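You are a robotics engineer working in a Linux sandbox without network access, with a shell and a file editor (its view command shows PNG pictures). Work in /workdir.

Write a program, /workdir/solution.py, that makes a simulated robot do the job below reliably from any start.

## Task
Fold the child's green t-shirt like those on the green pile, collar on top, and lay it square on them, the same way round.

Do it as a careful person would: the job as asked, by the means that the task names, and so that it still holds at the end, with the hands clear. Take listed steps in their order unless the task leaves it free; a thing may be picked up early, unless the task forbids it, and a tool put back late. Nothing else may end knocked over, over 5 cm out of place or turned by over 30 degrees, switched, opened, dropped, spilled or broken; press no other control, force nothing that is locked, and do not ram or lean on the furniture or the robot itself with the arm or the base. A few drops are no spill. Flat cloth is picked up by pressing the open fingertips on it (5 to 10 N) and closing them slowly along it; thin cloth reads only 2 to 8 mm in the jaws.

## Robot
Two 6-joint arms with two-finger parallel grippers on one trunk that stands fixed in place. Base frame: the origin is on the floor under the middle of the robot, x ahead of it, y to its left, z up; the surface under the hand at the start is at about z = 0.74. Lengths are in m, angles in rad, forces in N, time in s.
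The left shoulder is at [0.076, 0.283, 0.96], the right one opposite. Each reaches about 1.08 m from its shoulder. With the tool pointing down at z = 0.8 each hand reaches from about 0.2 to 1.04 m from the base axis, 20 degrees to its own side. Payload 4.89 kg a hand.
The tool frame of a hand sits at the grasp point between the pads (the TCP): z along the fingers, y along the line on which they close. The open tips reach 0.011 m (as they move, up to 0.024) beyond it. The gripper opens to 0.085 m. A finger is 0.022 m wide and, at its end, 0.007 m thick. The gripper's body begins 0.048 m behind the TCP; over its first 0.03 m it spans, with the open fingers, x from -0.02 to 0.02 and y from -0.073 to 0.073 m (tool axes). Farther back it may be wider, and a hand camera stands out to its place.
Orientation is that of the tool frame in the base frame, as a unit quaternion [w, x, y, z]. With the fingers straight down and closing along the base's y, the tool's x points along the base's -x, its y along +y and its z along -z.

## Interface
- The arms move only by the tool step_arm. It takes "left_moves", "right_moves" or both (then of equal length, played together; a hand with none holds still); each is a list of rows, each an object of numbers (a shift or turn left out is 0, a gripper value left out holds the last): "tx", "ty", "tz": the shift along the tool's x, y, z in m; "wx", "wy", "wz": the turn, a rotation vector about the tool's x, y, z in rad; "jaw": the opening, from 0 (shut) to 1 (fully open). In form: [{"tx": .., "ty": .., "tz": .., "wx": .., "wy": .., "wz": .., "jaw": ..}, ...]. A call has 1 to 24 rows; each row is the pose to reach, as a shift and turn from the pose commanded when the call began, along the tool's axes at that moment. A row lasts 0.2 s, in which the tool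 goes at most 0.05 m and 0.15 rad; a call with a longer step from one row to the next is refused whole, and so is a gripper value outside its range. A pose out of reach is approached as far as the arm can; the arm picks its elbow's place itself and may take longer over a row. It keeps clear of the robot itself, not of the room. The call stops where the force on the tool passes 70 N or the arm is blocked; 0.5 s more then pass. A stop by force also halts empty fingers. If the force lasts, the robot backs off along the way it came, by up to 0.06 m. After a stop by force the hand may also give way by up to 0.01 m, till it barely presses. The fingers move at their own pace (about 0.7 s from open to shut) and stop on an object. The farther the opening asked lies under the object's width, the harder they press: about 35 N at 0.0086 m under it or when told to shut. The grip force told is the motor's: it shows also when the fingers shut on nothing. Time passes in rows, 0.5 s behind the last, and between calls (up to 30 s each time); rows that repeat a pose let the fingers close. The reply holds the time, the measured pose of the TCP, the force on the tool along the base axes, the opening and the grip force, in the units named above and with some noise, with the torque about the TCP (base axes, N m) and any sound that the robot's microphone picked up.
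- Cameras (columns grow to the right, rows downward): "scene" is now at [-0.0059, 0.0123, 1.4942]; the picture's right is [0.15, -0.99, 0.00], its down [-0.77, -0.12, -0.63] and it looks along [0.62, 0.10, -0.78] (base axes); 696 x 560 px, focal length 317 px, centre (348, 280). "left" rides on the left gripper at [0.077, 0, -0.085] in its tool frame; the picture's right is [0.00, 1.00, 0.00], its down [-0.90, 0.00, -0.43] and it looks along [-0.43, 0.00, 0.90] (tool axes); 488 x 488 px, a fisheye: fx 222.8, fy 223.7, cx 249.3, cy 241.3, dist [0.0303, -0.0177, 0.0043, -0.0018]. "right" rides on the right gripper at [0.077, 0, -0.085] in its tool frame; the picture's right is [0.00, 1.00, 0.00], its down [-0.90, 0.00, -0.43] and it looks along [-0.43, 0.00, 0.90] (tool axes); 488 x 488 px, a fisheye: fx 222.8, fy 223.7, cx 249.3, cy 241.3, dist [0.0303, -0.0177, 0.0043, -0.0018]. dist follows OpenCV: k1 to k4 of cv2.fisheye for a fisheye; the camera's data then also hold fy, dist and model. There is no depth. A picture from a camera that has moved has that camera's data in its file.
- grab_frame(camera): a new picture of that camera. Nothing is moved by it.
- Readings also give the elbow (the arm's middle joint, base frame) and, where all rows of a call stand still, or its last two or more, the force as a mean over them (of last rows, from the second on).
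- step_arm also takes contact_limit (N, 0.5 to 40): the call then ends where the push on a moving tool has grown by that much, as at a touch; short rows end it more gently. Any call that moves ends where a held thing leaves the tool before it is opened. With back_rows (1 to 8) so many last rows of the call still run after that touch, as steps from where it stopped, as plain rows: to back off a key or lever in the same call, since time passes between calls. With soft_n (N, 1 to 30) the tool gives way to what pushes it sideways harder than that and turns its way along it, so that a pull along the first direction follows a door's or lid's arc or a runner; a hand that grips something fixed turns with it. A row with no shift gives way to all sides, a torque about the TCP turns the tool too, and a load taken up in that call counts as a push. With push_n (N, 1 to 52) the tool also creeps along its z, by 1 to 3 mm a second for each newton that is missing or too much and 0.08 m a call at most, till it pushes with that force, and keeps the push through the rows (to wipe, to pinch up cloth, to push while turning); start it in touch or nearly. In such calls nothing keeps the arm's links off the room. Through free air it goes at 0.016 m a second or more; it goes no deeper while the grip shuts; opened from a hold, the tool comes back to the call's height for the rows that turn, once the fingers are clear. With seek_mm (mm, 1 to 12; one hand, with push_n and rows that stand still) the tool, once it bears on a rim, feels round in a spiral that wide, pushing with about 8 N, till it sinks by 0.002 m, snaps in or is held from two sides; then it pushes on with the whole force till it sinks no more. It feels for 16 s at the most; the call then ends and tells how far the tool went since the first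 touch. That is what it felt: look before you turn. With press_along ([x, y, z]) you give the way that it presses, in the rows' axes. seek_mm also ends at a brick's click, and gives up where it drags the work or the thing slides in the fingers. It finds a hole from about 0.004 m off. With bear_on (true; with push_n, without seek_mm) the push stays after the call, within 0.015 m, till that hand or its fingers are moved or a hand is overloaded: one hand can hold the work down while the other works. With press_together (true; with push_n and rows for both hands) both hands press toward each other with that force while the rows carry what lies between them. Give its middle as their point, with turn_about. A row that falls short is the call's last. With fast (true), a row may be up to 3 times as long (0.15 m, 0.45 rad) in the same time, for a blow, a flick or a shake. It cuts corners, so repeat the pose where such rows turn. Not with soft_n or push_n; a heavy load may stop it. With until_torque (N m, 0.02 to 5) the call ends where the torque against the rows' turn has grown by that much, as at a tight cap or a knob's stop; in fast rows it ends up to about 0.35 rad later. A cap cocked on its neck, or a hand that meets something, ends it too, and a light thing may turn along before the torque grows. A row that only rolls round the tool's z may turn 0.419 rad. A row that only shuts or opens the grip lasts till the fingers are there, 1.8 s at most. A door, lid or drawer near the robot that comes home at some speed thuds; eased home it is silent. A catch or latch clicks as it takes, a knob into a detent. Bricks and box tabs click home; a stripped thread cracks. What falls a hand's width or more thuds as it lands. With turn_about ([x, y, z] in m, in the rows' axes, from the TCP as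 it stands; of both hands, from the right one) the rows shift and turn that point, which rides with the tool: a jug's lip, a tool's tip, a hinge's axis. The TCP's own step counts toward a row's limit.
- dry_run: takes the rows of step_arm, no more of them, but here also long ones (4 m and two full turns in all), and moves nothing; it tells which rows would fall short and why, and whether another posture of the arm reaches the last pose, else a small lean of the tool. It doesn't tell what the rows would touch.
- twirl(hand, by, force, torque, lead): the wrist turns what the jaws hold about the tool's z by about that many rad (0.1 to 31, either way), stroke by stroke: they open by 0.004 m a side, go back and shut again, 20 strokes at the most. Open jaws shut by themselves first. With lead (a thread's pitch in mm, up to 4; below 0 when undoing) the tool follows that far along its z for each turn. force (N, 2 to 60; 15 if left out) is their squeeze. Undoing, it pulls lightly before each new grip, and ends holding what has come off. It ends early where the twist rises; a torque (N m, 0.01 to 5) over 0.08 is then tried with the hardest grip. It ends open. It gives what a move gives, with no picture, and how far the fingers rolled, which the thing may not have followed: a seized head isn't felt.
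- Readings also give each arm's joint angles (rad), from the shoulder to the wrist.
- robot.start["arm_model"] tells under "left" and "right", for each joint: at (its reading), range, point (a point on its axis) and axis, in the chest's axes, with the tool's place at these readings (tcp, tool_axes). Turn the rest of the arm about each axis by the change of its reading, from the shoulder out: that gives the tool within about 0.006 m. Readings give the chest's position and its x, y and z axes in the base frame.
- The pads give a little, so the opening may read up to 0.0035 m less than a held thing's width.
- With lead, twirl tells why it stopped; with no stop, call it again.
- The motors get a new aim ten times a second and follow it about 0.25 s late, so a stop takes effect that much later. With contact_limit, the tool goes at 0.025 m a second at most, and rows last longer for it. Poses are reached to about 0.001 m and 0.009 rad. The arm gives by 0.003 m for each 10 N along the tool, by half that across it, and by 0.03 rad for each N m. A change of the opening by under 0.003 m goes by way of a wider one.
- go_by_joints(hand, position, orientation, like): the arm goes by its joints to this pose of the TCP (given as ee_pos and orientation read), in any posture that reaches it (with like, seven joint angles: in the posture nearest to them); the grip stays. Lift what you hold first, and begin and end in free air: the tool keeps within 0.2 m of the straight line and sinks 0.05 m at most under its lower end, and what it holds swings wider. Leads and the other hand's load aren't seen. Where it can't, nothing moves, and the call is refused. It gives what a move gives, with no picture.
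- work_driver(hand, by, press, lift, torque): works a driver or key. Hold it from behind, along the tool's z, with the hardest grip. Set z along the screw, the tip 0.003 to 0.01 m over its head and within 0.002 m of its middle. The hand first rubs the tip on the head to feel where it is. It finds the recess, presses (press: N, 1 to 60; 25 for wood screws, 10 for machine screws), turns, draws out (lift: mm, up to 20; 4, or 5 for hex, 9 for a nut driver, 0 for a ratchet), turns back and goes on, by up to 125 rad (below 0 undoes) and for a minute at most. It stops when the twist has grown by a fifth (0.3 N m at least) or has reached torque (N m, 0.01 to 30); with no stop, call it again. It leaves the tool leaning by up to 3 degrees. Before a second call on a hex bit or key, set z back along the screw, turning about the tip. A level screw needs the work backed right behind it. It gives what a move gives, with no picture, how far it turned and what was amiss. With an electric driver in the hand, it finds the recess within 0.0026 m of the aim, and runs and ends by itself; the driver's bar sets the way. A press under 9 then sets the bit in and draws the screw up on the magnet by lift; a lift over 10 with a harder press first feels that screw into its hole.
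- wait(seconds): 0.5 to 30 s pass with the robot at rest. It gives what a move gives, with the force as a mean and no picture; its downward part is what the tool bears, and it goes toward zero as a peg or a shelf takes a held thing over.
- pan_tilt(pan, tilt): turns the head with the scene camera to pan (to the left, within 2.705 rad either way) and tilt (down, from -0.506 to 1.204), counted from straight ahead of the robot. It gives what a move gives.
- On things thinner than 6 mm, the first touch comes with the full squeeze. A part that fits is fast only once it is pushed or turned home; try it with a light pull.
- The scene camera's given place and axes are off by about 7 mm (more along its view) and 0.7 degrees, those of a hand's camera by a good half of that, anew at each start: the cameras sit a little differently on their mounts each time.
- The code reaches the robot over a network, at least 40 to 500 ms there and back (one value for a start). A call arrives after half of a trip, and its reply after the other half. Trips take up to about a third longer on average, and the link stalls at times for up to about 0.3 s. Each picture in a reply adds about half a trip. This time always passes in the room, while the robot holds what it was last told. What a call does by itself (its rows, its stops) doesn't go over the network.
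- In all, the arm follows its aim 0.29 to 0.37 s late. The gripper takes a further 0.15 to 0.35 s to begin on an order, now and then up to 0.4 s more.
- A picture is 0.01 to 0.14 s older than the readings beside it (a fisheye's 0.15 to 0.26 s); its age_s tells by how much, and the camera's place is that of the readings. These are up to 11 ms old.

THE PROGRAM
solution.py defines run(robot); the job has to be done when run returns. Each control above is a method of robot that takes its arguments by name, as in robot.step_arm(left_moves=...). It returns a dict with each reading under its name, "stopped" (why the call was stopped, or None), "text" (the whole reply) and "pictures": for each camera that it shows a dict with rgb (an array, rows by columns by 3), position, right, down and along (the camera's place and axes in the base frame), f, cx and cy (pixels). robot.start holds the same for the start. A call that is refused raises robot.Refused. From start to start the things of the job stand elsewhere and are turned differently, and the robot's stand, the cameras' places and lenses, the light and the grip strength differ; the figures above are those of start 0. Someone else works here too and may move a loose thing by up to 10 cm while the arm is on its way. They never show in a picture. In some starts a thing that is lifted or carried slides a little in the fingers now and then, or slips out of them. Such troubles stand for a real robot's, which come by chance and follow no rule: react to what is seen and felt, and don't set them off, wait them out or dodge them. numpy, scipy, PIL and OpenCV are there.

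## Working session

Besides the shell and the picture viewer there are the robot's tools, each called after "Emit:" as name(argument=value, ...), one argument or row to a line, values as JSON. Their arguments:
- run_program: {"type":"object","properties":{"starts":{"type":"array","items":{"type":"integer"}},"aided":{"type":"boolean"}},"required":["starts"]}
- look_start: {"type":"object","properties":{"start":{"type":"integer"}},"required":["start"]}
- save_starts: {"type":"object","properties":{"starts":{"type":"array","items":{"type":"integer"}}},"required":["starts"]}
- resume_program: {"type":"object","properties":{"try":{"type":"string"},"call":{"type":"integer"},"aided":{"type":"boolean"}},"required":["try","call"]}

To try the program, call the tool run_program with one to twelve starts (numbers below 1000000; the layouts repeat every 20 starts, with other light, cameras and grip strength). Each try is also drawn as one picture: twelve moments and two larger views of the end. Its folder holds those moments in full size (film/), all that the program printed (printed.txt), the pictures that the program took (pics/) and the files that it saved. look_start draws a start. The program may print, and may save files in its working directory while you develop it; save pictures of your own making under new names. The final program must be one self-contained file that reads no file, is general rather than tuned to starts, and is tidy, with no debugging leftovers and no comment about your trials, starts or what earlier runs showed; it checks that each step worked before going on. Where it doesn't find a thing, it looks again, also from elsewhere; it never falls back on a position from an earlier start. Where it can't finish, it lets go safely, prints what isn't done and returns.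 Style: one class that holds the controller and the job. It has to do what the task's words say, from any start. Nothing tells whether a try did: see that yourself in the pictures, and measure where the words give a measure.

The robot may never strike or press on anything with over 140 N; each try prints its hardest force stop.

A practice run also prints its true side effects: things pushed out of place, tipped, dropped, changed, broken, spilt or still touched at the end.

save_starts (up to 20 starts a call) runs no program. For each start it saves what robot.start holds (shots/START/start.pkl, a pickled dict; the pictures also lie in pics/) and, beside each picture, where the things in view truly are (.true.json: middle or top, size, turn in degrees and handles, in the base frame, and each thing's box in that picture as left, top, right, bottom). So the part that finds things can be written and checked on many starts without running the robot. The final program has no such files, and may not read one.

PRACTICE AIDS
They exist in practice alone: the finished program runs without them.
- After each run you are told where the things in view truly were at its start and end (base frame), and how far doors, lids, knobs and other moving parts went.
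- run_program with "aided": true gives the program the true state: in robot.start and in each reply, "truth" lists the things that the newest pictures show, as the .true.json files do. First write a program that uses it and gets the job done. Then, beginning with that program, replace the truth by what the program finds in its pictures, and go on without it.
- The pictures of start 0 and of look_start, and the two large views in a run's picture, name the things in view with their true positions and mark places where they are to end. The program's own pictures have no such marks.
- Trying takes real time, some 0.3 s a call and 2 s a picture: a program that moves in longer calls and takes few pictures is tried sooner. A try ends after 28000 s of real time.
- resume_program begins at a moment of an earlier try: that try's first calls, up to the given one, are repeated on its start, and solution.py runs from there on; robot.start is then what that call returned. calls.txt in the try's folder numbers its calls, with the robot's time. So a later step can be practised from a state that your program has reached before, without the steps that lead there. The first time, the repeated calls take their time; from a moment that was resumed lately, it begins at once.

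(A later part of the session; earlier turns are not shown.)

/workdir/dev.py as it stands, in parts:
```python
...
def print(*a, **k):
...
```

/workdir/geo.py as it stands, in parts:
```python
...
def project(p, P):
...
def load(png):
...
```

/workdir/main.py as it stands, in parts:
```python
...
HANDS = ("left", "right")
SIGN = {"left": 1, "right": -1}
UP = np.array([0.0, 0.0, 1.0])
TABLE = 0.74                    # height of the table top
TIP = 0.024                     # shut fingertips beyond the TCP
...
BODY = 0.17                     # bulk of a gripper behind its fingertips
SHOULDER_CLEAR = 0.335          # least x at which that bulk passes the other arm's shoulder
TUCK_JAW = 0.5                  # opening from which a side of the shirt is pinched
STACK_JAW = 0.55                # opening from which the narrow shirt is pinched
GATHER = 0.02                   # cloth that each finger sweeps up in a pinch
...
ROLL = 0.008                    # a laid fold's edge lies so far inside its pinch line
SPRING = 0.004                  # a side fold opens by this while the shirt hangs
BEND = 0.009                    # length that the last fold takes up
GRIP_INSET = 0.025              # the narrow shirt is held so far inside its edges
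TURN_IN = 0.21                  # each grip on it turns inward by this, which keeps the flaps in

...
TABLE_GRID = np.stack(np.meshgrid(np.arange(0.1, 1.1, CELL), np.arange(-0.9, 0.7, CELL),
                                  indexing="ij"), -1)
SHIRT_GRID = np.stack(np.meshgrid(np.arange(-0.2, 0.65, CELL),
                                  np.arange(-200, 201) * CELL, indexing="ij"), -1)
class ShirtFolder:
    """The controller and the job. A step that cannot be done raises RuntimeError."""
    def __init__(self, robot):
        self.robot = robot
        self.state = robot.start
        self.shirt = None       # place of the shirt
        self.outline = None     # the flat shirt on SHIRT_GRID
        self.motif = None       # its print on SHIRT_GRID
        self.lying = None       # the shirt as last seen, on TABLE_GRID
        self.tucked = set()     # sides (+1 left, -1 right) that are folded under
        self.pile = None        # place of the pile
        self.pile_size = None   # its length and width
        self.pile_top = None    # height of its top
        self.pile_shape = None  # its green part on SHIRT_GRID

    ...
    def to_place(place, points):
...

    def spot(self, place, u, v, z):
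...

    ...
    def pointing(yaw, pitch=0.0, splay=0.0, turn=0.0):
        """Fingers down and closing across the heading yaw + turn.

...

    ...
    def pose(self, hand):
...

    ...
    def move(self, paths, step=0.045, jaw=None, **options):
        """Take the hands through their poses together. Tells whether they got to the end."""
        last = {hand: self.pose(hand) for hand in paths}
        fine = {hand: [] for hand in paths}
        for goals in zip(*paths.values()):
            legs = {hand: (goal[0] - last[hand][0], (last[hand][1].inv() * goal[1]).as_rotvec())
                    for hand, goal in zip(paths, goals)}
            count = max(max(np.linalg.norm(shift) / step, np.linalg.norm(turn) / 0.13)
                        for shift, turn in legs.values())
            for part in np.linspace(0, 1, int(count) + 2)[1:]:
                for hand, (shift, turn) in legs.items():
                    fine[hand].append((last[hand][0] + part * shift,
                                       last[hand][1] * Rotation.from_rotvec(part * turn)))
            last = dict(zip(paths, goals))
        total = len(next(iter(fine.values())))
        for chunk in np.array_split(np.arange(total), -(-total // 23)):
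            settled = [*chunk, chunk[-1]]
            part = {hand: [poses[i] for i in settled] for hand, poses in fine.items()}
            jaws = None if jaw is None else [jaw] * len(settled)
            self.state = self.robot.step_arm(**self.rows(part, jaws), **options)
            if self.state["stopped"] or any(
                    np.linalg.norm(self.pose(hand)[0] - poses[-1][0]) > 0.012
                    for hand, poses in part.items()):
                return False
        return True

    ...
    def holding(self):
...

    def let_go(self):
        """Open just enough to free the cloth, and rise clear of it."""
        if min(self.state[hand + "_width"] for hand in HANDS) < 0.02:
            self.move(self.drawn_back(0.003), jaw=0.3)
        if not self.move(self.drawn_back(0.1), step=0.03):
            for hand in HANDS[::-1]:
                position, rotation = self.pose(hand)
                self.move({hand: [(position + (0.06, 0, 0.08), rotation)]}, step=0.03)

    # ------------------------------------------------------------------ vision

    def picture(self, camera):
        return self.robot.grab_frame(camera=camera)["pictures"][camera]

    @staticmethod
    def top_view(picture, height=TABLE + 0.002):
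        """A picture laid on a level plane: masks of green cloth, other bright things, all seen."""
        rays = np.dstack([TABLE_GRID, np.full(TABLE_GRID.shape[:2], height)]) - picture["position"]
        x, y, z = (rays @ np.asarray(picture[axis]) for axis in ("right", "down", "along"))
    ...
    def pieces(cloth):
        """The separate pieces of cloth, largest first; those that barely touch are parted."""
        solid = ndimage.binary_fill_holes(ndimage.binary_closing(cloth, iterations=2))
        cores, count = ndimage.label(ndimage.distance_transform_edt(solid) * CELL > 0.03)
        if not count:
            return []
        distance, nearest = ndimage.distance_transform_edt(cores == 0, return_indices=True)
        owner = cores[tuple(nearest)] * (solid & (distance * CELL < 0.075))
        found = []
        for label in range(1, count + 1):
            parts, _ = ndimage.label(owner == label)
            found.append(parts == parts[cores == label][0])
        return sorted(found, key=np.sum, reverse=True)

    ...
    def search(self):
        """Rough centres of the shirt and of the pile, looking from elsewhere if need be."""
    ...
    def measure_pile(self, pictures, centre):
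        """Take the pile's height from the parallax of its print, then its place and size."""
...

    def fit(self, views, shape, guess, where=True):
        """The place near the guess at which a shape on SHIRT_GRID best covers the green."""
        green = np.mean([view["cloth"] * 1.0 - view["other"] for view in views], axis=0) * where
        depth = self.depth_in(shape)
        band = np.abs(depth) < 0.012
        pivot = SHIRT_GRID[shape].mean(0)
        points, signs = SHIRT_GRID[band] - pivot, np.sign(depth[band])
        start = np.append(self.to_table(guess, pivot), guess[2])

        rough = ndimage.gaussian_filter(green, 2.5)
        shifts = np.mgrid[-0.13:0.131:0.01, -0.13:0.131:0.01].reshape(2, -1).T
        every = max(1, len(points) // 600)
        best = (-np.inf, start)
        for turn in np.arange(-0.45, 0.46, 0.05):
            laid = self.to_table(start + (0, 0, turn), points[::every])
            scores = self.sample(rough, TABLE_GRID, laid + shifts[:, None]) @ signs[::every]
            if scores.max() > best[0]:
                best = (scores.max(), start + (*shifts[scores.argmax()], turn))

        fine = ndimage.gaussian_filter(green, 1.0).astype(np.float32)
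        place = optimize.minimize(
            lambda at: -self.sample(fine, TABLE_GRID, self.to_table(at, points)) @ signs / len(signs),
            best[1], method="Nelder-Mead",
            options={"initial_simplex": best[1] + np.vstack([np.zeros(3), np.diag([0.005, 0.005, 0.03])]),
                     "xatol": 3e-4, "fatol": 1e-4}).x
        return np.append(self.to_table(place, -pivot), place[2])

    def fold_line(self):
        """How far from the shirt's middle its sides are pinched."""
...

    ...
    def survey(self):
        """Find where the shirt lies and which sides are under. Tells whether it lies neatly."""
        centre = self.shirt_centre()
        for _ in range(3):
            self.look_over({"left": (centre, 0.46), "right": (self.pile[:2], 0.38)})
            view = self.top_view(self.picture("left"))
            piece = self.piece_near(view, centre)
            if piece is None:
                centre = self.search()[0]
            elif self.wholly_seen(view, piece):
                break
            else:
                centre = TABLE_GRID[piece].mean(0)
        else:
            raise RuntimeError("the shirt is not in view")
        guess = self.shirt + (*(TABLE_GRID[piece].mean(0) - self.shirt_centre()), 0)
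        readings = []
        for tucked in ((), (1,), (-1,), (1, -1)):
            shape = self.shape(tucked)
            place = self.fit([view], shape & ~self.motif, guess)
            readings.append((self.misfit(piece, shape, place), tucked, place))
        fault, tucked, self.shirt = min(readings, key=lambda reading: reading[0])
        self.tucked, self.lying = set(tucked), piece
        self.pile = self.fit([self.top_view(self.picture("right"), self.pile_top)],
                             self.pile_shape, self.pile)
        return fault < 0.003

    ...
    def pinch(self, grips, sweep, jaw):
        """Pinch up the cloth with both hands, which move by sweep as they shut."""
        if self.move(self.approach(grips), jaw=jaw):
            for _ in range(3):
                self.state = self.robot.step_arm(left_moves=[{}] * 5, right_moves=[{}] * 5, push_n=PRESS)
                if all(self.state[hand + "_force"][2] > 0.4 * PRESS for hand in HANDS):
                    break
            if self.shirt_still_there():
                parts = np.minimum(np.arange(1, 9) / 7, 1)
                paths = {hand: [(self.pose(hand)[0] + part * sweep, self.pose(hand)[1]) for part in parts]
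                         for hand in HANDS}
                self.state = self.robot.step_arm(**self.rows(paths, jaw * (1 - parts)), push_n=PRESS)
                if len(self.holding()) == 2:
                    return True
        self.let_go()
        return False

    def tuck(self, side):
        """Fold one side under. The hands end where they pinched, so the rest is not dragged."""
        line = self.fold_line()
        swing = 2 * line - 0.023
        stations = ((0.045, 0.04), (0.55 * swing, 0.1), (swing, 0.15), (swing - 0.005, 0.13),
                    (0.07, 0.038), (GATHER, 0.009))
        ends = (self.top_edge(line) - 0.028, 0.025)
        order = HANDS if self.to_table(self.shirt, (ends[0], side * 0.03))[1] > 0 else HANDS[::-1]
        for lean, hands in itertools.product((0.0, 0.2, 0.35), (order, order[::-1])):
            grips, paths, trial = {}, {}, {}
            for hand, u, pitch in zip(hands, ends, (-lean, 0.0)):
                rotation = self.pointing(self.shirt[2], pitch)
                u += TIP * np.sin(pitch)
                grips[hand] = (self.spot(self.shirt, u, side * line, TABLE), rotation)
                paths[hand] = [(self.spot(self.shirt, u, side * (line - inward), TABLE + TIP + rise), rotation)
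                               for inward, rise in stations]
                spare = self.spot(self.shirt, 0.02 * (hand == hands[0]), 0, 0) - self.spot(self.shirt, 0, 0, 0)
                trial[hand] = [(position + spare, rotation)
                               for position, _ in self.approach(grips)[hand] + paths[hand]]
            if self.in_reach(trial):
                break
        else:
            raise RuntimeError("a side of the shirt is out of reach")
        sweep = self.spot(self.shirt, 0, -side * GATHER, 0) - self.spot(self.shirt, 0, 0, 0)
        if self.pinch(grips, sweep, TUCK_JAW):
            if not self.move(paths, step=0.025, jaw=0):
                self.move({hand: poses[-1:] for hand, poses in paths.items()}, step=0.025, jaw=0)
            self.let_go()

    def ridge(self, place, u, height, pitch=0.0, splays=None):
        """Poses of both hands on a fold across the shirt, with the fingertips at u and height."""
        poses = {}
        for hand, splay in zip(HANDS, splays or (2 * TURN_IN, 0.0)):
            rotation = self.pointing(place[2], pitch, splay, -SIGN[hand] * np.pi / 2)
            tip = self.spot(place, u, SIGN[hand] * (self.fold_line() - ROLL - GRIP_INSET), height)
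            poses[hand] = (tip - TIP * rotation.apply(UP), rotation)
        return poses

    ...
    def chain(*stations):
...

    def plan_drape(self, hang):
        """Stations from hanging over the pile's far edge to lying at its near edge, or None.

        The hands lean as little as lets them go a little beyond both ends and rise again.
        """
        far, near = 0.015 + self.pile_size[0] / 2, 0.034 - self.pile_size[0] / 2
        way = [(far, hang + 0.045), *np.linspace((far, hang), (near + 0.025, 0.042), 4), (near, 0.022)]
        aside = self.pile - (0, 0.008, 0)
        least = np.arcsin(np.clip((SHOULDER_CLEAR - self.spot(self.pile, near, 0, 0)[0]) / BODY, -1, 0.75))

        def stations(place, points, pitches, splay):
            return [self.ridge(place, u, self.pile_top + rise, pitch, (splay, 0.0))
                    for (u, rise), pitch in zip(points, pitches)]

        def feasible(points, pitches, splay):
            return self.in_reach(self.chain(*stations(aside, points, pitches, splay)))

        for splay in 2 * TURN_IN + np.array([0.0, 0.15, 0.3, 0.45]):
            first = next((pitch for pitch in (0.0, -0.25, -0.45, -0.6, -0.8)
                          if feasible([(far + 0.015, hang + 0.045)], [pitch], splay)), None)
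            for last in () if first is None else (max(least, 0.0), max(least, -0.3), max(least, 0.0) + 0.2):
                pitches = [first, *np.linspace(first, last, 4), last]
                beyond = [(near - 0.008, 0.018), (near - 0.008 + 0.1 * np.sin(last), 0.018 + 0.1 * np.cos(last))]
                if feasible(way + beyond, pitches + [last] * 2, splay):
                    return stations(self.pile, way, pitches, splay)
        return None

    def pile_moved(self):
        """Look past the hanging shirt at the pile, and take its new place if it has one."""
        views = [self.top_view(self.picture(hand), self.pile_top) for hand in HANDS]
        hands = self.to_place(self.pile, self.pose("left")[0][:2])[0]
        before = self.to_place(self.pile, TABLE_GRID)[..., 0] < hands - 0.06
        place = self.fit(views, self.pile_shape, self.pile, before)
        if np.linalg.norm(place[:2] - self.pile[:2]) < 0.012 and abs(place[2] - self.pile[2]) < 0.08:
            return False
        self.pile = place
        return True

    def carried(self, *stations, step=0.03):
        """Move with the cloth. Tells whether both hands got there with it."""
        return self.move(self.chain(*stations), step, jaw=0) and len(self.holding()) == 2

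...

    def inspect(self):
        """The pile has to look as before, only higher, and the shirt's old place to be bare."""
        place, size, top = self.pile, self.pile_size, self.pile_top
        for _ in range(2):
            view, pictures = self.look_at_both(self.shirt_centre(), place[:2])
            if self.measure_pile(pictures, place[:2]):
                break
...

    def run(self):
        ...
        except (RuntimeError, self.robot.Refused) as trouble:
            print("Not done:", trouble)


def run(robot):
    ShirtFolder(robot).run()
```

View /tmp/f20.png

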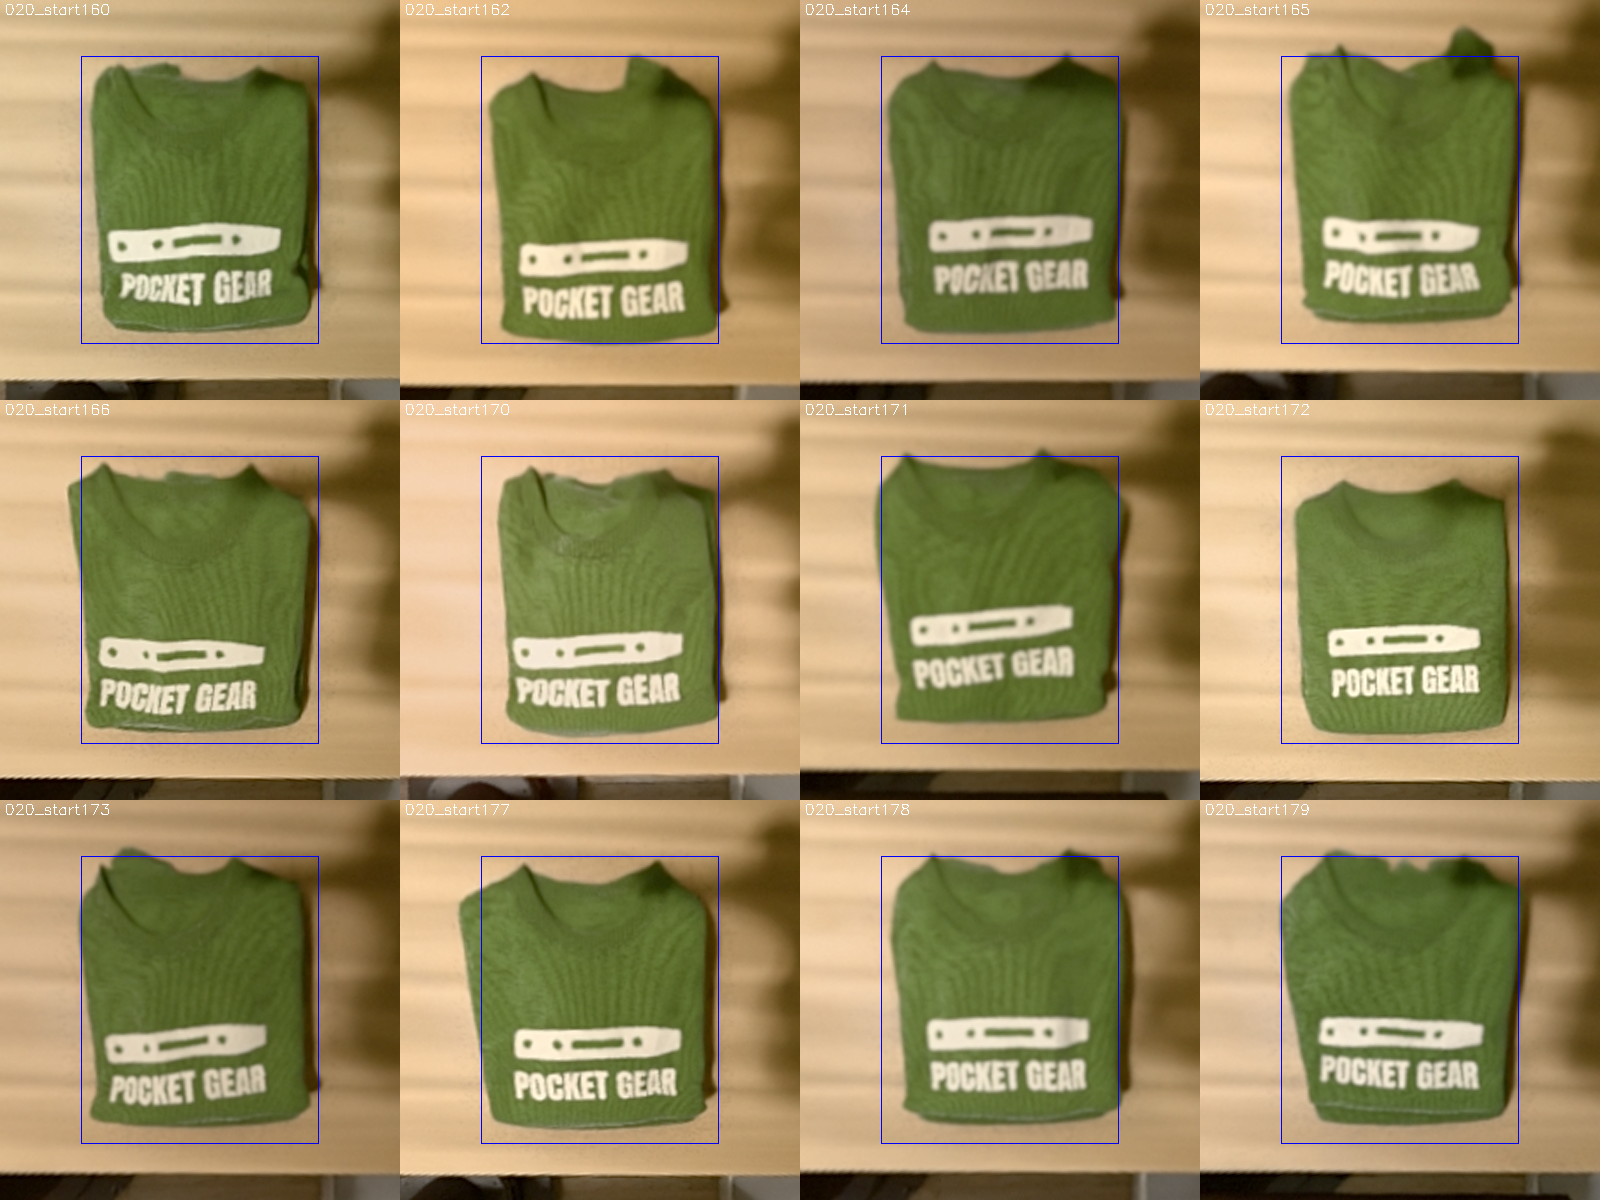

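```bash
cd /workdir && sed -n 40,52p runs/020_start172/calls.txt | cut -c1-300; for d in runs/019* runs/020*; do python - "$d" <<'EOF'
import sys,re,numpy as np
d=sys.argv[1]; L=open(d+'/log.txt').read(); L=L[L.index('>> stack'):]
st=re.findall(r'#\d+ step.*?\| l \[(.*?)\] Fz(\S+) .*?\| r \[(.*?)\] Fz(\S+)',L)
k=len(re.findall(r'#\d+ step',L[:L.index('<< pinch')]))
f=lambda s:np.array(s.split(),float)
dist=lambda r:np.linalg.norm((f(r[0])-f(r[2]))[:2])
print(d[5:],'pinch %.3f lifted %.3f over pile %.3f'%(dist(st[k-1]),dist(st[k]),dist(st[k+1])),'F approach',st[0][1],st[0][3],'press',st[1][1],st[1][3], re.findall(r'pile_moved -> (\w)',L))
EOF
done
```

```text
40 69.0 s step_arm
41 70.7 s step_arm
42 72.4 s step_arm
43 72.4 s dry_run
44 75.9 s step_arm
45 76.0 s grab_frame
46 77.8 s grab_frame
019_start200 pinch 0.108 lifted 0.120 over pile 0.115 F approach 0.4 2.3 press 5.2 5.8 ['F']
019_start201 pinch 0.108 lifted 0.120 over pile 0.121 F approach 0.9 0.8 press 7.0 6.8 ['F']
019_start202 pinch 0.117 lifted 0.467 over pile 0.113 F approach 0.2 1.2 press 7.9 6.3 []
019_start203 pinch 0.110 lifted 0.120 over pile 0.120 F approach 0.8 2.0 press 8.1 5.8 ['F']
019_start204 pinch 0.113 lifted 0.127 over pile 0.125 F approach 0.1 -0.3 press 5.9 7.2 ['F']
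019_start205 pinch 0.117 lifted 0.122 over pile 0.124 F approach -0.3 0.9 press 6.5 6.7 ['F']
019_start206 pinch 0.115 lifted 0.125 over pile 0.126 F approach -0.2 1.3 press 6.9 7.9 ['F']
019_start207 pinch 0.114 lifted 0.122 over pile 0.122 F approach 0.4 -0.2 press 6.7 7.3 ['F']
019_start208 pinch 0.116 lifted 0.126 over pile 0.125 F approach 0.3 1.0 press 6.2 6.7 ['F']
019_start209 pinch 0.110 lifted 0.122 over pile 0.119 F approach 0.9 2.2 press 6.8 6.2 ['F']
019_start210 pinch 0.108 lifted 0.122 over pile 0.122 F approach 0.2 -1.2 press 7.5 7.2 ['F']
019_start211 pinch 0.113 lifted 0.123 over pile 0.124 F approach 1.3 2.8 press 6.5 6.7 ['F']
020_start160 pinch 0.106 lifted 0.103 over pile 0.115 F approach -0.2 1.6 press 6.3 8.9 ['F']
020_start162 pinch 0.109 lifted 0.117 over pile 0.119 F approach 0.5 0.0 press 6.3 6.1 ['F']
020_start164 pinch 0.103 lifted 0.095 over pile 0.115 F approach 0.1 4.1 press 2.8 9.3 ['T', 'T', 'T']
020_start165 pinch 0.107 lifted 0.112 over pile 0.122 F approach 0.9 0.4 press 5.2 7.3 ['F']
020_start166 pinch 0.105 lifted 0.102 over pile 0.113 F approach 1.4 1.6 press 3.8 8.4 ['F']
020_start170 pinch 0.106 lifted 0.100 over pile 0.114 F approach 2.9 2.5 press 4.2 9.2 ['T', 'F']
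020_start171 pinch 0.114 lifted 0.123 over pile 0.130 F approach 1.1 -0.6 press 8.0 6.7 ['F']
020_start172 pinch 0.103 lifted 0.092 over pile 0.117 F approach 2.5 0.4 press 4.8 9.5 []
020_start173 pinch 0.103 lifted 0.102 over pile 0.117 F approach 1.2 -2.4 press 2.0 10.8 ['F']
020_start177 pinch 0.114 lifted 0.127 over pile 0.126 F approach 0.1 0.5 press 6.3 6.2 ['F']
020_start178 pinch 0.113 lifted 0.125 over pile 0.127 F approach 0.4 0.9 press 6.7 6.4 ['F']
020_start179 pinch 0.107 lifted 0.113 over pile 0.119 F approach -0.3 2.9 press 3.9 6.6 ['F']
```

```bash
cd /workdir && grep -B3 "pile_moved" runs/020_start164/log.txt runs/020_start170/log.txt | grep "fit ->\|moved"; ls runs/020_start164/pics/*.png | tail -12; python - <<'EOF'
import glob, geo, numpy as np, cv2
from PIL import Image
rows=[]
for d,c,k in (('020_start164',(0.45,-0.45),-9),('020_start170',(0.5,-0.35),-7)):
    fs=sorted(glob.glob(f'runs/{d}/pics/*.png'))
    ims=[]
    for f in fs[k:k+2]:
        p=geo.load(f); print(f)
        ims += [cv2.resize(p['rgb'],(400,400)), geo.top(p,0.778,c[0]-.2,c[0]+.2,c[1]-.2,c[1]+.2,0.001)[:400,:400]]
    rows.append(np.hstack(ims))
Image.fromarray(np.vstack(rows)).save('/tmp/a.png')
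EOF
```

```text
runs/020_start164/log.txt-<< fit -> [ 0.4475 -0.4332  0.0445]
runs/020_start164/log.txt:<< pile_moved -> True
runs/020_start164/log.txt-<< fit -> [ 0.4477 -0.4525  0.0312]
runs/020_start164/log.txt:<< pile_moved -> True
runs/020_start164/log.txt-<< fit -> [ 0.4477 -0.4331  0.0452]
runs/020_start164/log.txt:<< pile_moved -> True
runs/020_start170/log.txt-<< fit -> [ 0.4897 -0.3477  0.0486]
runs/020_start170/log.txt:<< pile_moved -> True
runs/020_start170/log.txt-<< fit -> [ 0.489  -0.3475  0.0514]
runs/020_start170/log.txt:<< pile_moved -> False
runs/020_start164/pics/042_right.png
runs/020_start164/pics/047_left.png
runs/020_start164/pics/049_right.png
runs/020_start164/pics/058_left.png
runs/020_start164/pics/059_right.png
runs/020_start164/pics/063_left.png
runs/020_start164/pics/064_right.png
runs/020_start164/pics/070_left.png
runs/020_start164/pics/071_right.png
runs/020_start164/pics/081_left.png
runs/020_start164/pics/082_right.png
runs/020_start164/pics/086_right.png
runs/020_start164/pics/058_left.png
runs/020_start164/pics/059_right.png
runs/020_start170/pics/053_left.png
runs/020_start170/pics/054_right.png
```

View /tmp/a.png

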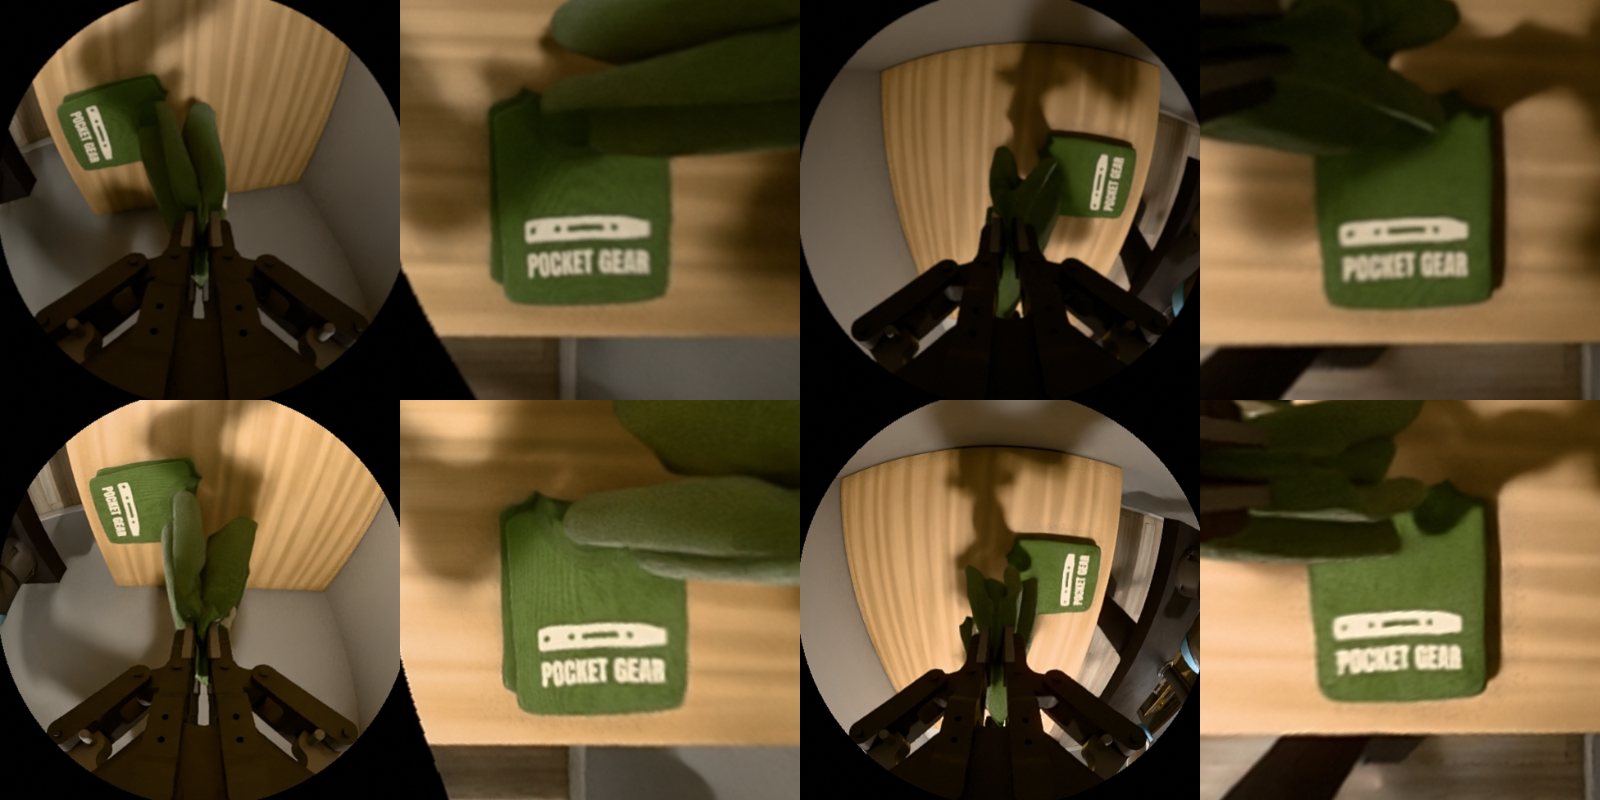

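```bash
cd /workdir && sed -i 's/a = cv2.minAreaRect(M.TABLE_GRID\[mo\].astype(.f4.))\[2\]/a = 0 if mo is None else cv2.minAreaRect(M.TABLE_GRID[mo].astype("f4"))[2]/' met.py && python met.py 020 | sort -t'{' -k2 ; cat > replay2.py <<'EOF'
import sys, glob, re, numpy as np, geo
import main as M
from multiprocessing import Pool
class R: start = {}
def arr(s): return np.array([float(x) for x in s.split()])
def one(d):
    L = open(d + '/log.txt').read().split('\n')
    pics = [p for p in sorted(glob.glob(d + '/pics/*.png')) if '/000_' not in p]
    k = 0; rights = []; f = M.ShirtFolder(R)
    for l in L:
        if re.match(r'\s+#\d+ pic', l):
            if 'right' in pics[k]: rights.append(pics[k])
            k += 1
        m = re.search(r'shirt \[(.*?)\] (set\(\)|\{.*?\}) pile \[(.*?)\] \[(.*?)\] (\S+)', l)
        if m: pile = arr(m[3])
        m = re.search(r'step.*?\| l \[(.*?)\]', l)
        if m: left = arr(m[1])
        if l.startswith('<< pile_moved'): break
    else: return d, None
    assert f.measure_pile([geo.load(p) for p in rights[:2]], pile[:2])
    hands = f.to_place(pile, left[:2])[0]
    before = f.to_place(pile, M.TABLE_GRID)[..., 0] < hands - 0.06
    v = [f.top_view(geo.load(rights[-1]), f.pile_top)]
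    return d, f.fit(v, f.pile_shape, pile, before) - pile
if __name__ == '__main__':
    res = [r for r in Pool(2).map(one, [d for p in sys.argv[1].split(',') for d in sorted(glob.glob(f'runs/{p}*'))]) if r[1] is not None]
    a = np.array([r[1] for r in res]); np.set_printoptions(precision=4, suppress=True)
    print(len(a), 'mean', a.mean(0), 'sd', a.std(0), 'max', np.abs(a).max(0), np.sort(np.linalg.norm(a[:, :2], axis=1))[-6:])
EOF
python replay2.py 018,019,020; grep -A14 ">> inspect" runs/020_start170/log.txt | cut -c1-200; grep -h "<< inspect" runs/019*/log.txt runs/020*/log.txt | sed 's/.*pile//'
```

```text
020_start165 size 0.236 x 0.184 ratio 1.09 1.01 area 1.02 off +0.016 -0.001 yaw -3 | mid +0.003 hem +0.121 neck +0.096 z 0.799 hemz 0.787 top 0.827 {SPRING: 0.0, TURN_IN: 0.3, STACK_JAW: 0.65}
020_start171 size 0.218 x 0.200 ratio 1.02 1.11 area 1.06 off +0.006 -0.002 yaw +3 | mid -0.001 hem +0.090 neck +0.102 z 0.794 hemz 0.799 top 0.821 {SPRING: 0.0, TURN_IN: 0.3, STACK_JAW: 0.65}
020_start177 size 0.212 x 0.200 ratio 0.99 1.10 area 1.04 off +0.005 +0.011 yaw +0 | mid -0.006 hem +0.099 neck +0.094 z 0.799 hemz 0.793 top 0.830 {SPRING: 0.0, TURN_IN: 0.3, STACK_JAW: 0.65}
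020_start178 size 0.220 x 0.190 ratio 1.02 1.06 area 1.04 off +0.008 -0.003 yaw -2 | mid -0.001 hem +0.109 neck +0.098 z 0.800 hemz 0.788 top 0.820 {SPRING: 0.0, TURN_IN: 0.3, STACK_JAW: 0.65}
020_start160 size 0.218 x 0.178 ratio 0.98 0.96 area 0.93 off +0.004 -0.002 yaw -2 | mid -0.009 hem +0.099 neck +0.093 z 0.796 hemz 0.788 top 0.831 {SPRING: 0.004, TURN_IN: 0.21, STACK_JAW: 0.55}
020_start164 size 0.220 x 0.190 ratio 1.01 1.03 area 1.02 off +0.009 -0.007 yaw -3 | mid -0.002 hem +0.100 neck +0.103 z 0.792 hemz 0.793 top 0.819 {SPRING: 0.004, TURN_IN: 0.21, STACK_JAW: 0.55}
020_start166 size 0.216 x 0.196 ratio 0.99 1.07 area 1.00 off +0.003 +0.004 yaw -4 | mid -0.005 hem +0.094 neck +0.090 z 0.814 hemz 0.798 top 0.824 {SPRING: 0.004, TURN_IN: 0.21, STACK_JAW: 0.55}
020_start172 size 0.206 x 0.172 ratio 0.94 0.93 area 0.89 off -0.002 +0.000 yaw +0 | mid +0.114 hem +0.103 neck +0.118 z 0.746 hemz 0.742 top 0.803 {SPRING: 0.004, TURN_IN: 0.21, STACK_JAW: 0.55}
020_start162 size 0.230 x 0.182 ratio 1.05 0.98 area 0.97 off +0.005 -0.002 yaw +1 | mid -0.012 hem +0.106 neck +0.083 z 0.803 hemz 0.794 top 0.823 {SPRING: 0.004, TURN_IN: 0.25, STACK_JAW: 0.65}
020_start170 size 0.180 x 0.176 ratio 0.83 0.97 area 0.71 off +0.014 +0.001 yaw -3 | mid -0.015 hem +0.094 neck +0.078 z 0.808 hemz 0.786 top 0.826 {SPRING: 0.004, TURN_IN: 0.25, STACK_JAW: 0.65}
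020_start173 size 0.226 x 0.186 ratio 1.04 1.02 area 1.00 off +0.010 +0.004 yaw +4 | mid -0.004 hem +0.096 neck +0.093 z 0.816 hemz 0.793 top 0.822 {SPRING: 0.004, TURN_IN: 0.25, STACK_JAW: 0.65}
020_start179 size 0.222 x 0.196 ratio 1.05 1.10 area 1.06 off +0.009 +0.001 yaw -5 | mid +0.008 hem +0.114 neck +0.096 z 0.811 hemz 0.787 top 0.819 {SPRING: 0.004, TURN_IN: 0.25, STACK_JAW: 0.65}
34 mean [ 0.0014 -0.0004  0.0015] sd [0.0053 0.0038 0.0055] max [0.012  0.0094 0.0124] [0.0088 0.0098 0.0099 0.0108 0.0117 0.0134]
>> inspect []
   #54 dry every row is in reach
   #55 step t=92.7 real=1051  | l [0.708 0.071 1.114] Fz0.5 w0.0848 g0 | r [ 0.568 -0.247  1.033] Fz-0.3 w0.0852 g0 
   #56 pic left
      truth green t-shirt [0.485, -0.346, 0.8] [[0.595, -0.322, 0.783], [0.593, -0.351, 0.788], [0.514, -0.298, 0.802], [0.51, -0.424, 0.791]] [0.578, -0.341, 0.808] 0.826
   #57 pic right
   #58 dry every row is in reach
   #59 step t=94.8 real=1065  | l [0.708 0.071 1.114] Fz-0.5 w0.0848 g0 | r [ 0.567 -0.369  1.036] Fz0.3 w0.0852 g0 
   #60 pic right
<< measure_pile -> True
<< inspect -> None shirt [0.4103 0.0286 0.176 ] {1, -1} pile [ 0.496 -0.355  0.   ] [0.196 0.162] 0.8143041643825767
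 [ 0.4997 -0.3445  0.0345] [0.1999 0.1807] 0.8103555702274023
 [ 0.396 -0.445  0.   ] [0.196 0.17 ] 0.8155383486468687
 [ 0.386 -0.404  0.   ] [0.2018 0.176 ] 0.8144257744187926
 [ 0.454  -0.4451  0.025 ] [0.199  0.1915] 0.8069172910039268
 [ 0.501  -0.4513  0.037 ] [0.1938 0.1858] 0.8111444192171463
 [ 0.391  -0.3999  0.0303] [0.1931 0.1922] 0.8202351810590115
 [ 0.4342 -0.311   0.    ] [0.1916 0.182 ] 0.8150685557160833
 [ 0.4555 -0.394   0.    ] [0.207 0.196] 0.8015723166243315
 [ 0.395  -0.4466  0.0465] [0.1994 0.1806] 0.8161680326828804
 [ 0.5049 -0.3429  0.0887] [0.2024 0.1905] 0.8061423840484837
 [ 0.3393 -0.3941  0.0713] [0.2001 0.1827] 0.8151118052351235
 [ 0.502 -0.351  0.   ] [0.192 0.158] 0.8246092637163009
 [ 0.399  -0.5028  0.    ] [0.21   0.1655] 0.8201169118613072
 [ 0.4505 -0.4529  0.04  ] [0.2009 0.1705] 0.8144663110975313
 [ 0.516  -0.4498 -0.0263] [0.2184 0.1703] 0.8118314258724049
 [ 0.3993 -0.39   -0.0303] [0.1963 0.1771] 0.8144663110975313
 [ 0.496 -0.355  0.   ] [0.196 0.162] 0.8143041643825767
 [ 0.3595 -0.402   0.095 ] [0.2084 0.1891] 0.8049747191240149
 [ 0.4097 -0.445   0.1031] [0.2138 0.1703] 0.8109699663972391
 [ 0.5006 -0.3887  0.0294] [0.1973 0.1858] 0.8112637816728724
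 [ 0.408 -0.506  0.   ] [0.208 0.18 ] 0.8060580042877639
 [ 0.358 -0.4    0.   ] [0.212 0.188] 0.8016232999427937
```

```bash
cd /workdir && python - <<'EOF'
import glob, geo, numpy as np, cv2, main as M
from PIL import Image
F=M.ShirtFolder; rows=[]
for d,pat,k,z,c in (('020_start170','right',-1,0.79,(0.5,-0.35)),('020_start170','left',-4,0.742,(0.64,0.07))):
    fs=sorted(glob.glob(f'runs/{d}/pics/*_{pat}.png')); f=fs[k]; print(f)
    p=geo.load(f); v=F.top_view(p,z)
    u,w = geo.project(p, np.dstack([M.TABLE_GRID, np.full(v['cloth'].shape, z)]))
    im = cv2.remap(p['rgb'], u.astype('f4'), w.astype('f4'), cv2.INTER_LINEAR)
    g=im[...,1]+1.; r=im[...,0]/g; b=im[...,2]/g
    i,j=((np.array(c)-M.TABLE_GRID[0,0])/M.CELL).astype(int); n=130 if z<0.75 else 75
    cr=lambda a: cv2.resize(np.ascontiguousarray(a[i-n:i+n,j-n:j+n][::-1,::-1]),(390,390),interpolation=cv2.INTER_NEAREST)
    gr=lambda a: np.repeat(np.clip(a*255,0,255).astype('u1')[...,None],3,2)
    rows.append(np.hstack([cr(im),cr(gr(v['cloth']*1.)),cr(gr((r-0.6)/0.8)),cr(gr((b-0.3)/0.7))]))
    pc=F.pieces(v['cloth'])[0]
    print('cloth r',np.percentile(r[v['cloth']],[5,50,95,99]),'b',np.percentile(b[v['cloth']],[5,50,95,99]),'wood r',np.median(r[v['other']]),'b',np.median(b[v['other']]))
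Image.fromarray(np.vstack(rows)).save('/tmp/a.png')
EOF
```

```text
runs/020_start170/pics/073_right.png
cloth r [0.83838384 0.86363636 0.984      1.02173913] b [0.32967033 0.39583333 0.56694165 0.68566633] wood r 1.233160621761658 b 0.7589743589743589
runs/020_start170/pics/044_left.png
cloth r [0.85415496 0.8852459  0.98540675 1.04      ] b [0.19672131 0.55882353 0.60431655 0.625     ] wood r 1.2462311557788945 b 0.6923076923076923
```

View /tmp/a.png

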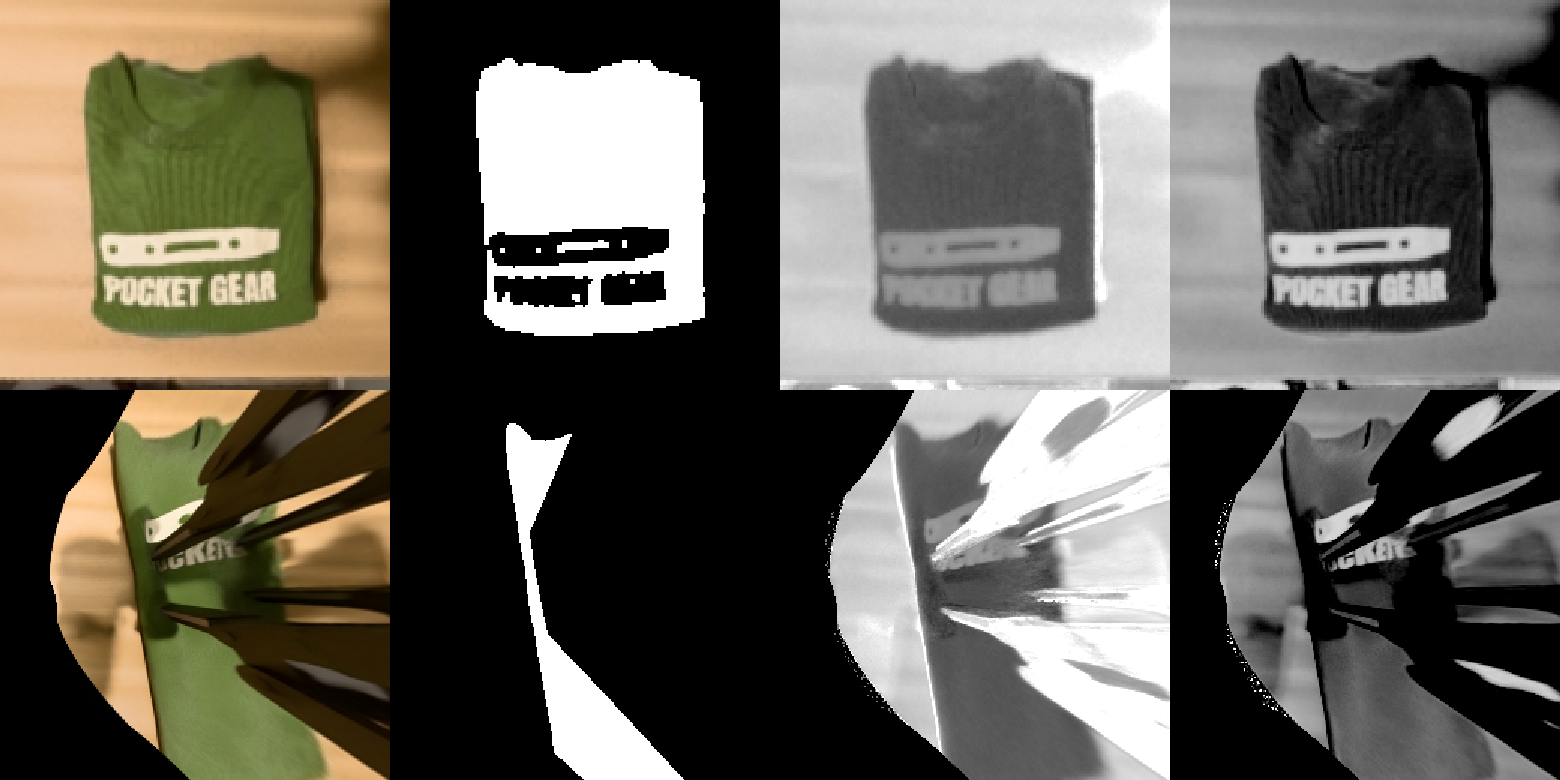

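```bash
cd /workdir && python - <<'EOF'
s = open('main.py').read()
def rep(a, b):
    global s
    assert s.count(a) == 1, (s.count(a), a)
    s = s.replace(a, b)
rep("ndimage.binary_closing(cloth, iterations=2)", "ndimage.binary_closing(cloth, np.ones((11, 11)))")
rep("poses[-1][0]) > 0.012", "poses[-1][0]) > 0.025")
rep("STACK_JAW = 0.55 ", "STACK_JAW = 0.6  ")
rep("BEND = 0.009 ", "BEND = 0.007 ")
rep("TURN_IN = 0.21 ", "TURN_IN = 0.23 ")
rep("SHOULDER_CLEAR =", "APART = 0.118                   # least distance between two hands that work side by side\nSHOULDER_CLEAR =")
rep('''        poses = {}
        for hand, splay in zip(HANDS, splays or (2 * TURN_IN, 0.0)):
            rotation = self.pointing(place[2], pitch, splay, -SIGN[hand] * np.pi / 2)
            tip = self.spot(place, u, SIGN[hand] * (self.fold_line() - ROLL - GRIP_INSET), height)
''', '''        poses, v = {}, max(self.fold_line() - ROLL - GRIP_INSET, APART / 2)
        for hand, splay in zip(HANDS, splays):
            rotation = self.pointing(place[2], pitch, splay, -SIGN[hand] * np.pi / 2)
            tip = self.spot(place, u, SIGN[hand] * v, height)
''')
rep("pitch=0.0, splays=None):", "pitch=0.0, splays=(2 * TURN_IN, 0.0)):")
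rep("far, near = 0.015 + self.pile_size[0] / 2, 0.034 - self.pile_size[0] / 2", "far, near = 0.01 + self.pile_size[0] / 2, 0.032 - self.pile_size[0] / 2")
rep('''        views = [self.top_view(self.picture(hand), self.pile_top) for hand in HANDS]
        hands = self.to_place(self.pile, self.pose("left")[0][:2])[0]
        before = self.to_place(self.pile, TABLE_GRID)[..., 0] < hands - 0.06
        place = self.fit(views, self.pile_shape, self.pile, before)
        if np.linalg.norm(place[:2] - self.pile[:2]) < 0.012 and''', '''        view = self.top_view(self.picture("right"), self.pile_top)
        hands = self.to_place(self.pile, self.pose("right")[0][:2])[0]
        before = self.to_place(self.pile, TABLE_GRID)[..., 0] < hands - 0.06
        place = self.fit(view, self.pile_shape, self.pile, before)
        if np.linalg.norm(place[:2] - self.pile[:2]) < 0.018 and''')
rep("def fit(self, views, shape", "def fit(self, view, shape")
rep('''np.mean([view["cloth"] * 1.0 - view["other"] for view in views], axis=0) * where''', '''(view["cloth"] * 1.0 - view["other"]) * where''')
rep("self.fit([view], shape", "self.fit(view, shape")
rep('''self.fit([self.top_view(self.picture("right"), self.pile_top)],''', '''self.fit(self.top_view(self.picture("right"), self.pile_top),''')

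i = s.index("    def carried(self")
j = s.index("    def inspect(self")
s = s[:i] + '''    def drape(self, hang):
        """Carry the hanging shirt to the pile and lay it from the far edge to the near one."""
        for _ in range(3):
            stations = self.plan_drape(hang)
            if stations is None:
                raise RuntimeError("the pile is out of reach")
            if not self.carry(self.chain(stations[0])):
                return False
            if not self.pile_moved():
                break
        if not self.carry(self.chain(*stations[1:-1]), step=0.02):
            return False
        self.move(self.chain(stations[-1]), step=0.02, jaw=0, contact_limit=3)
        return True

    def stack(self):
        """Lift the narrow shirt across its middle and lay it on the pile, lower half beneath."""
        line = SHIRT_GRID[..., 0][self.outline].max() - self.pile_size[0] + BEND
        hang = line - 0.016
        grips = self.ridge(self.shirt, line, TABLE - TIP, splays=(TURN_IN, TURN_IN))
        if not self.pinch(grips, np.zeros(3), STACK_JAW):
            return False
        lifted = self.chain(self.ridge(self.shirt, line, self.pile_top + hang + 0.045))
        if self.carry(lifted):
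            self.way_back = {hand: lifted[hand] + self.way_back[hand] for hand in HANDS}
            if self.drape(hang):
                self.let_go()
                return True
        self.put_back()
        return False

''' + s[j:]
rep('''        if self.pinch(grips, sweep, TUCK_JAW):
            if not self.move(paths, step=0.025, jaw=0):
                self.move({hand: poses[-1:] for hand, poses in paths.items()}, step=0.025, jaw=0)
            self.let_go()
''', '''        if self.pinch(grips, sweep, TUCK_JAW):
            if self.carry(paths, step=0.025):
                self.let_go()
            else:
                self.put_back()
''')
rep('''                if len(self.holding()) == 2:
                    return True
''', '''                self.way_back = {hand: [(self.pose(hand)[0] + 0.007 * UP, grips[hand][1])] for hand in HANDS}
                if len(self.holding()) == 2:
                    return True
''')
rep('''    # ------------------------------------------------------------------ vision
''', '''    def carry(self, paths, step=0.03):
        """Move with the cloth. Tells whether both hands got to the end with it."""
        return self.move(paths, step, jaw=0) and len(self.holding()) == 2

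    def put_back(self):
        """Take what the hands still hold back to where it was pinched, and let go there."""
        if self.holding():
            self.move(self.way_back, step=0.03, jaw=0)
        self.let_go()

    # ------------------------------------------------------------------ vision
''')
rep('''        self.shirt = None       # place of the shirt
''', '''        self.way_back = None    # poses that lead back to the last pinch
        self.shirt = None       # place of the shirt
''')
rep('''            print("Not done:", trouble)
''', '''            print("Not done:", trouble)
            if self.holding():
                self.put_back()
''')
open('main.py','w').write(s)
EOF
sed -n '/# -* job/,$p' main.py | head -75; cat tvis.py | head -30
```

```text
    # --------------------------------------------------------------------- job

    def approach(self, grips):
        """The way down to the table at these points, with the hands so turned."""
        return {hand: [(point + height * UP, rotation) for height in (0.13, 0.03)]
                for hand, (point, rotation) in grips.items()}

    def pinch(self, grips, sweep, jaw):
        """Pinch up the cloth with both hands, which move by sweep as they shut."""
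        if self.move(self.approach(grips), jaw=jaw):
            for _ in range(3):
                self.state = self.robot.step_arm(left_moves=[{}] * 5, right_moves=[{}] * 5, push_n=PRESS)
                if all(self.state[hand + "_force"][2] > 0.4 * PRESS for hand in HANDS):
                    break
            if self.shirt_still_there():
                parts = np.minimum(np.arange(1, 9) / 7, 1)
                paths = {hand: [(self.pose(hand)[0] + part * sweep, self.pose(hand)[1]) for part in parts]
                         for hand in HANDS}
                self.state = self.robot.step_arm(**self.rows(paths, jaw * (1 - parts)), push_n=PRESS)
                self.way_back = {hand: [(self.pose(hand)[0] + 0.007 * UP, grips[hand][1])] for hand in HANDS}
                if len(self.holding()) == 2:
                    return True
        self.let_go()
        return False

    def tuck(self, side):
        """Fold one side under. The hands end where they pinched, so the rest is not dragged."""
        line = self.fold_line()
        swing = 2 * line - 0.023
        stations = ((0.045, 0.04), (0.55 * swing, 0.1), (swing, 0.15), (swing - 0.005, 0.13),
                    (0.07, 0.038), (GATHER, 0.009))
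        ends = (self.top_edge(line) - 0.028, 0.025)
        order = HANDS if self.to_table(self.shirt, (ends[0], side * 0.03))[1] > 0 else HANDS[::-1]
        for lean, hands in itertools.product((0.0, 0.2, 0.35), (order, order[::-1])):
            grips, paths, trial = {}, {}, {}
            for hand, u, pitch in zip(hands, ends, (-lean, 0.0)):
                rotation = self.pointing(self.shirt[2], pitch)
                u += TIP * np.sin(pitch)
                grips[hand] = (self.spot(self.shirt, u, side * line, TABLE), rotation)
                paths[hand] = [(self.spot(self.shirt, u, side * (line - inward), TABLE + TIP + rise), rotation)
                               for inward, rise in stations]
                spare = self.spot(self.shirt, 0.02 * (hand == hands[0]), 0, 0) - self.spot(self.shirt, 0, 0, 0)
                trial[hand] = [(position + spare, rotation)
                               for position, _ in self.approach(grips)[hand] + paths[hand]]
            if self.in_reach(trial):
                break
        else:
            raise RuntimeError("a side of the shirt is out of reach")
        sweep = self.spot(self.shirt, 0, -side * GATHER, 0) - self.spot(self.shirt, 0, 0, 0)
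        if self.pinch(grips, sweep, TUCK_JAW):
            if self.carry(paths, step=0.025):
                self.let_go()
            else:
                self.put_back()

    def ridge(self, place, u, height, pitch=0.0, splays=(2 * TURN_IN, 0.0)):
        """Poses of both hands on a fold across the shirt, with the fingertips at u and height."""
        poses, v = {}, max(self.fold_line() - ROLL - GRIP_INSET, APART / 2)
        for hand, splay in zip(HANDS, splays):
            rotation = self.pointing(place[2], pitch, splay, -SIGN[hand] * np.pi / 2)
            tip = self.spot(place, u, SIGN[hand] * v, height)
            poses[hand] = (tip - TIP * rotation.apply(UP), rotation)
        return poses

    @staticmethod
    def chain(*stations):
        return {hand: [station[hand] for station in stations] for hand in HANDS}

    def plan_drape(self, hang):
        """Stations from hanging over the pile's far edge to lying at its near edge, or None.

        The hands lean as little as lets them go a little beyond both ends and rise again.
        """
        far, near = 0.01 + self.pile_size[0] / 2, 0.032 - self.pile_size[0] / 2
        way = [(far, hang + 0.045), *np.linspace((far, hang), (near + 0.025, 0.042), 4), (near, 0.022)]
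import pickle,json,numpy as np,time,types
from PIL import Image
exec(open('main.py').read())
ims=[]
for i in range(20):
    s=pickle.load(open(f'shots/{i}/start.pkl','rb')); T=json.load(open(f'shots/{i}/pics/000_scene.true.json'))['things']
    f=ShirtFolder(types.SimpleNamespace(start=s)); t=time.time()
    r=f.spot_things(s['pictures'].values())
    print(i,None if r is None else (np.round(r[0]-T[0]['centre'][:2],3),np.round(r[1]-T[1]['centre'][:2],3)),'%.1fs'%(time.time()-t))
    if i in (5,12,16,2):
        row=[]
        for c in ('scene','left','right'):
            v=f.top_view(s['pictures'][c]); im=np.zeros(v['seen'].shape+(3,),'u1'); im[v['seen']]=60; im[v['bare']]=(200,150,90); im[v['cloth']]=(0,160,0); im[v['white']]=255
            row.append(im[::-1,::-1][60:,80:-80])
        ims.append(np.hstack(row))
Image.fromarray(np.vstack(ims)).save('pics/m.png')
```

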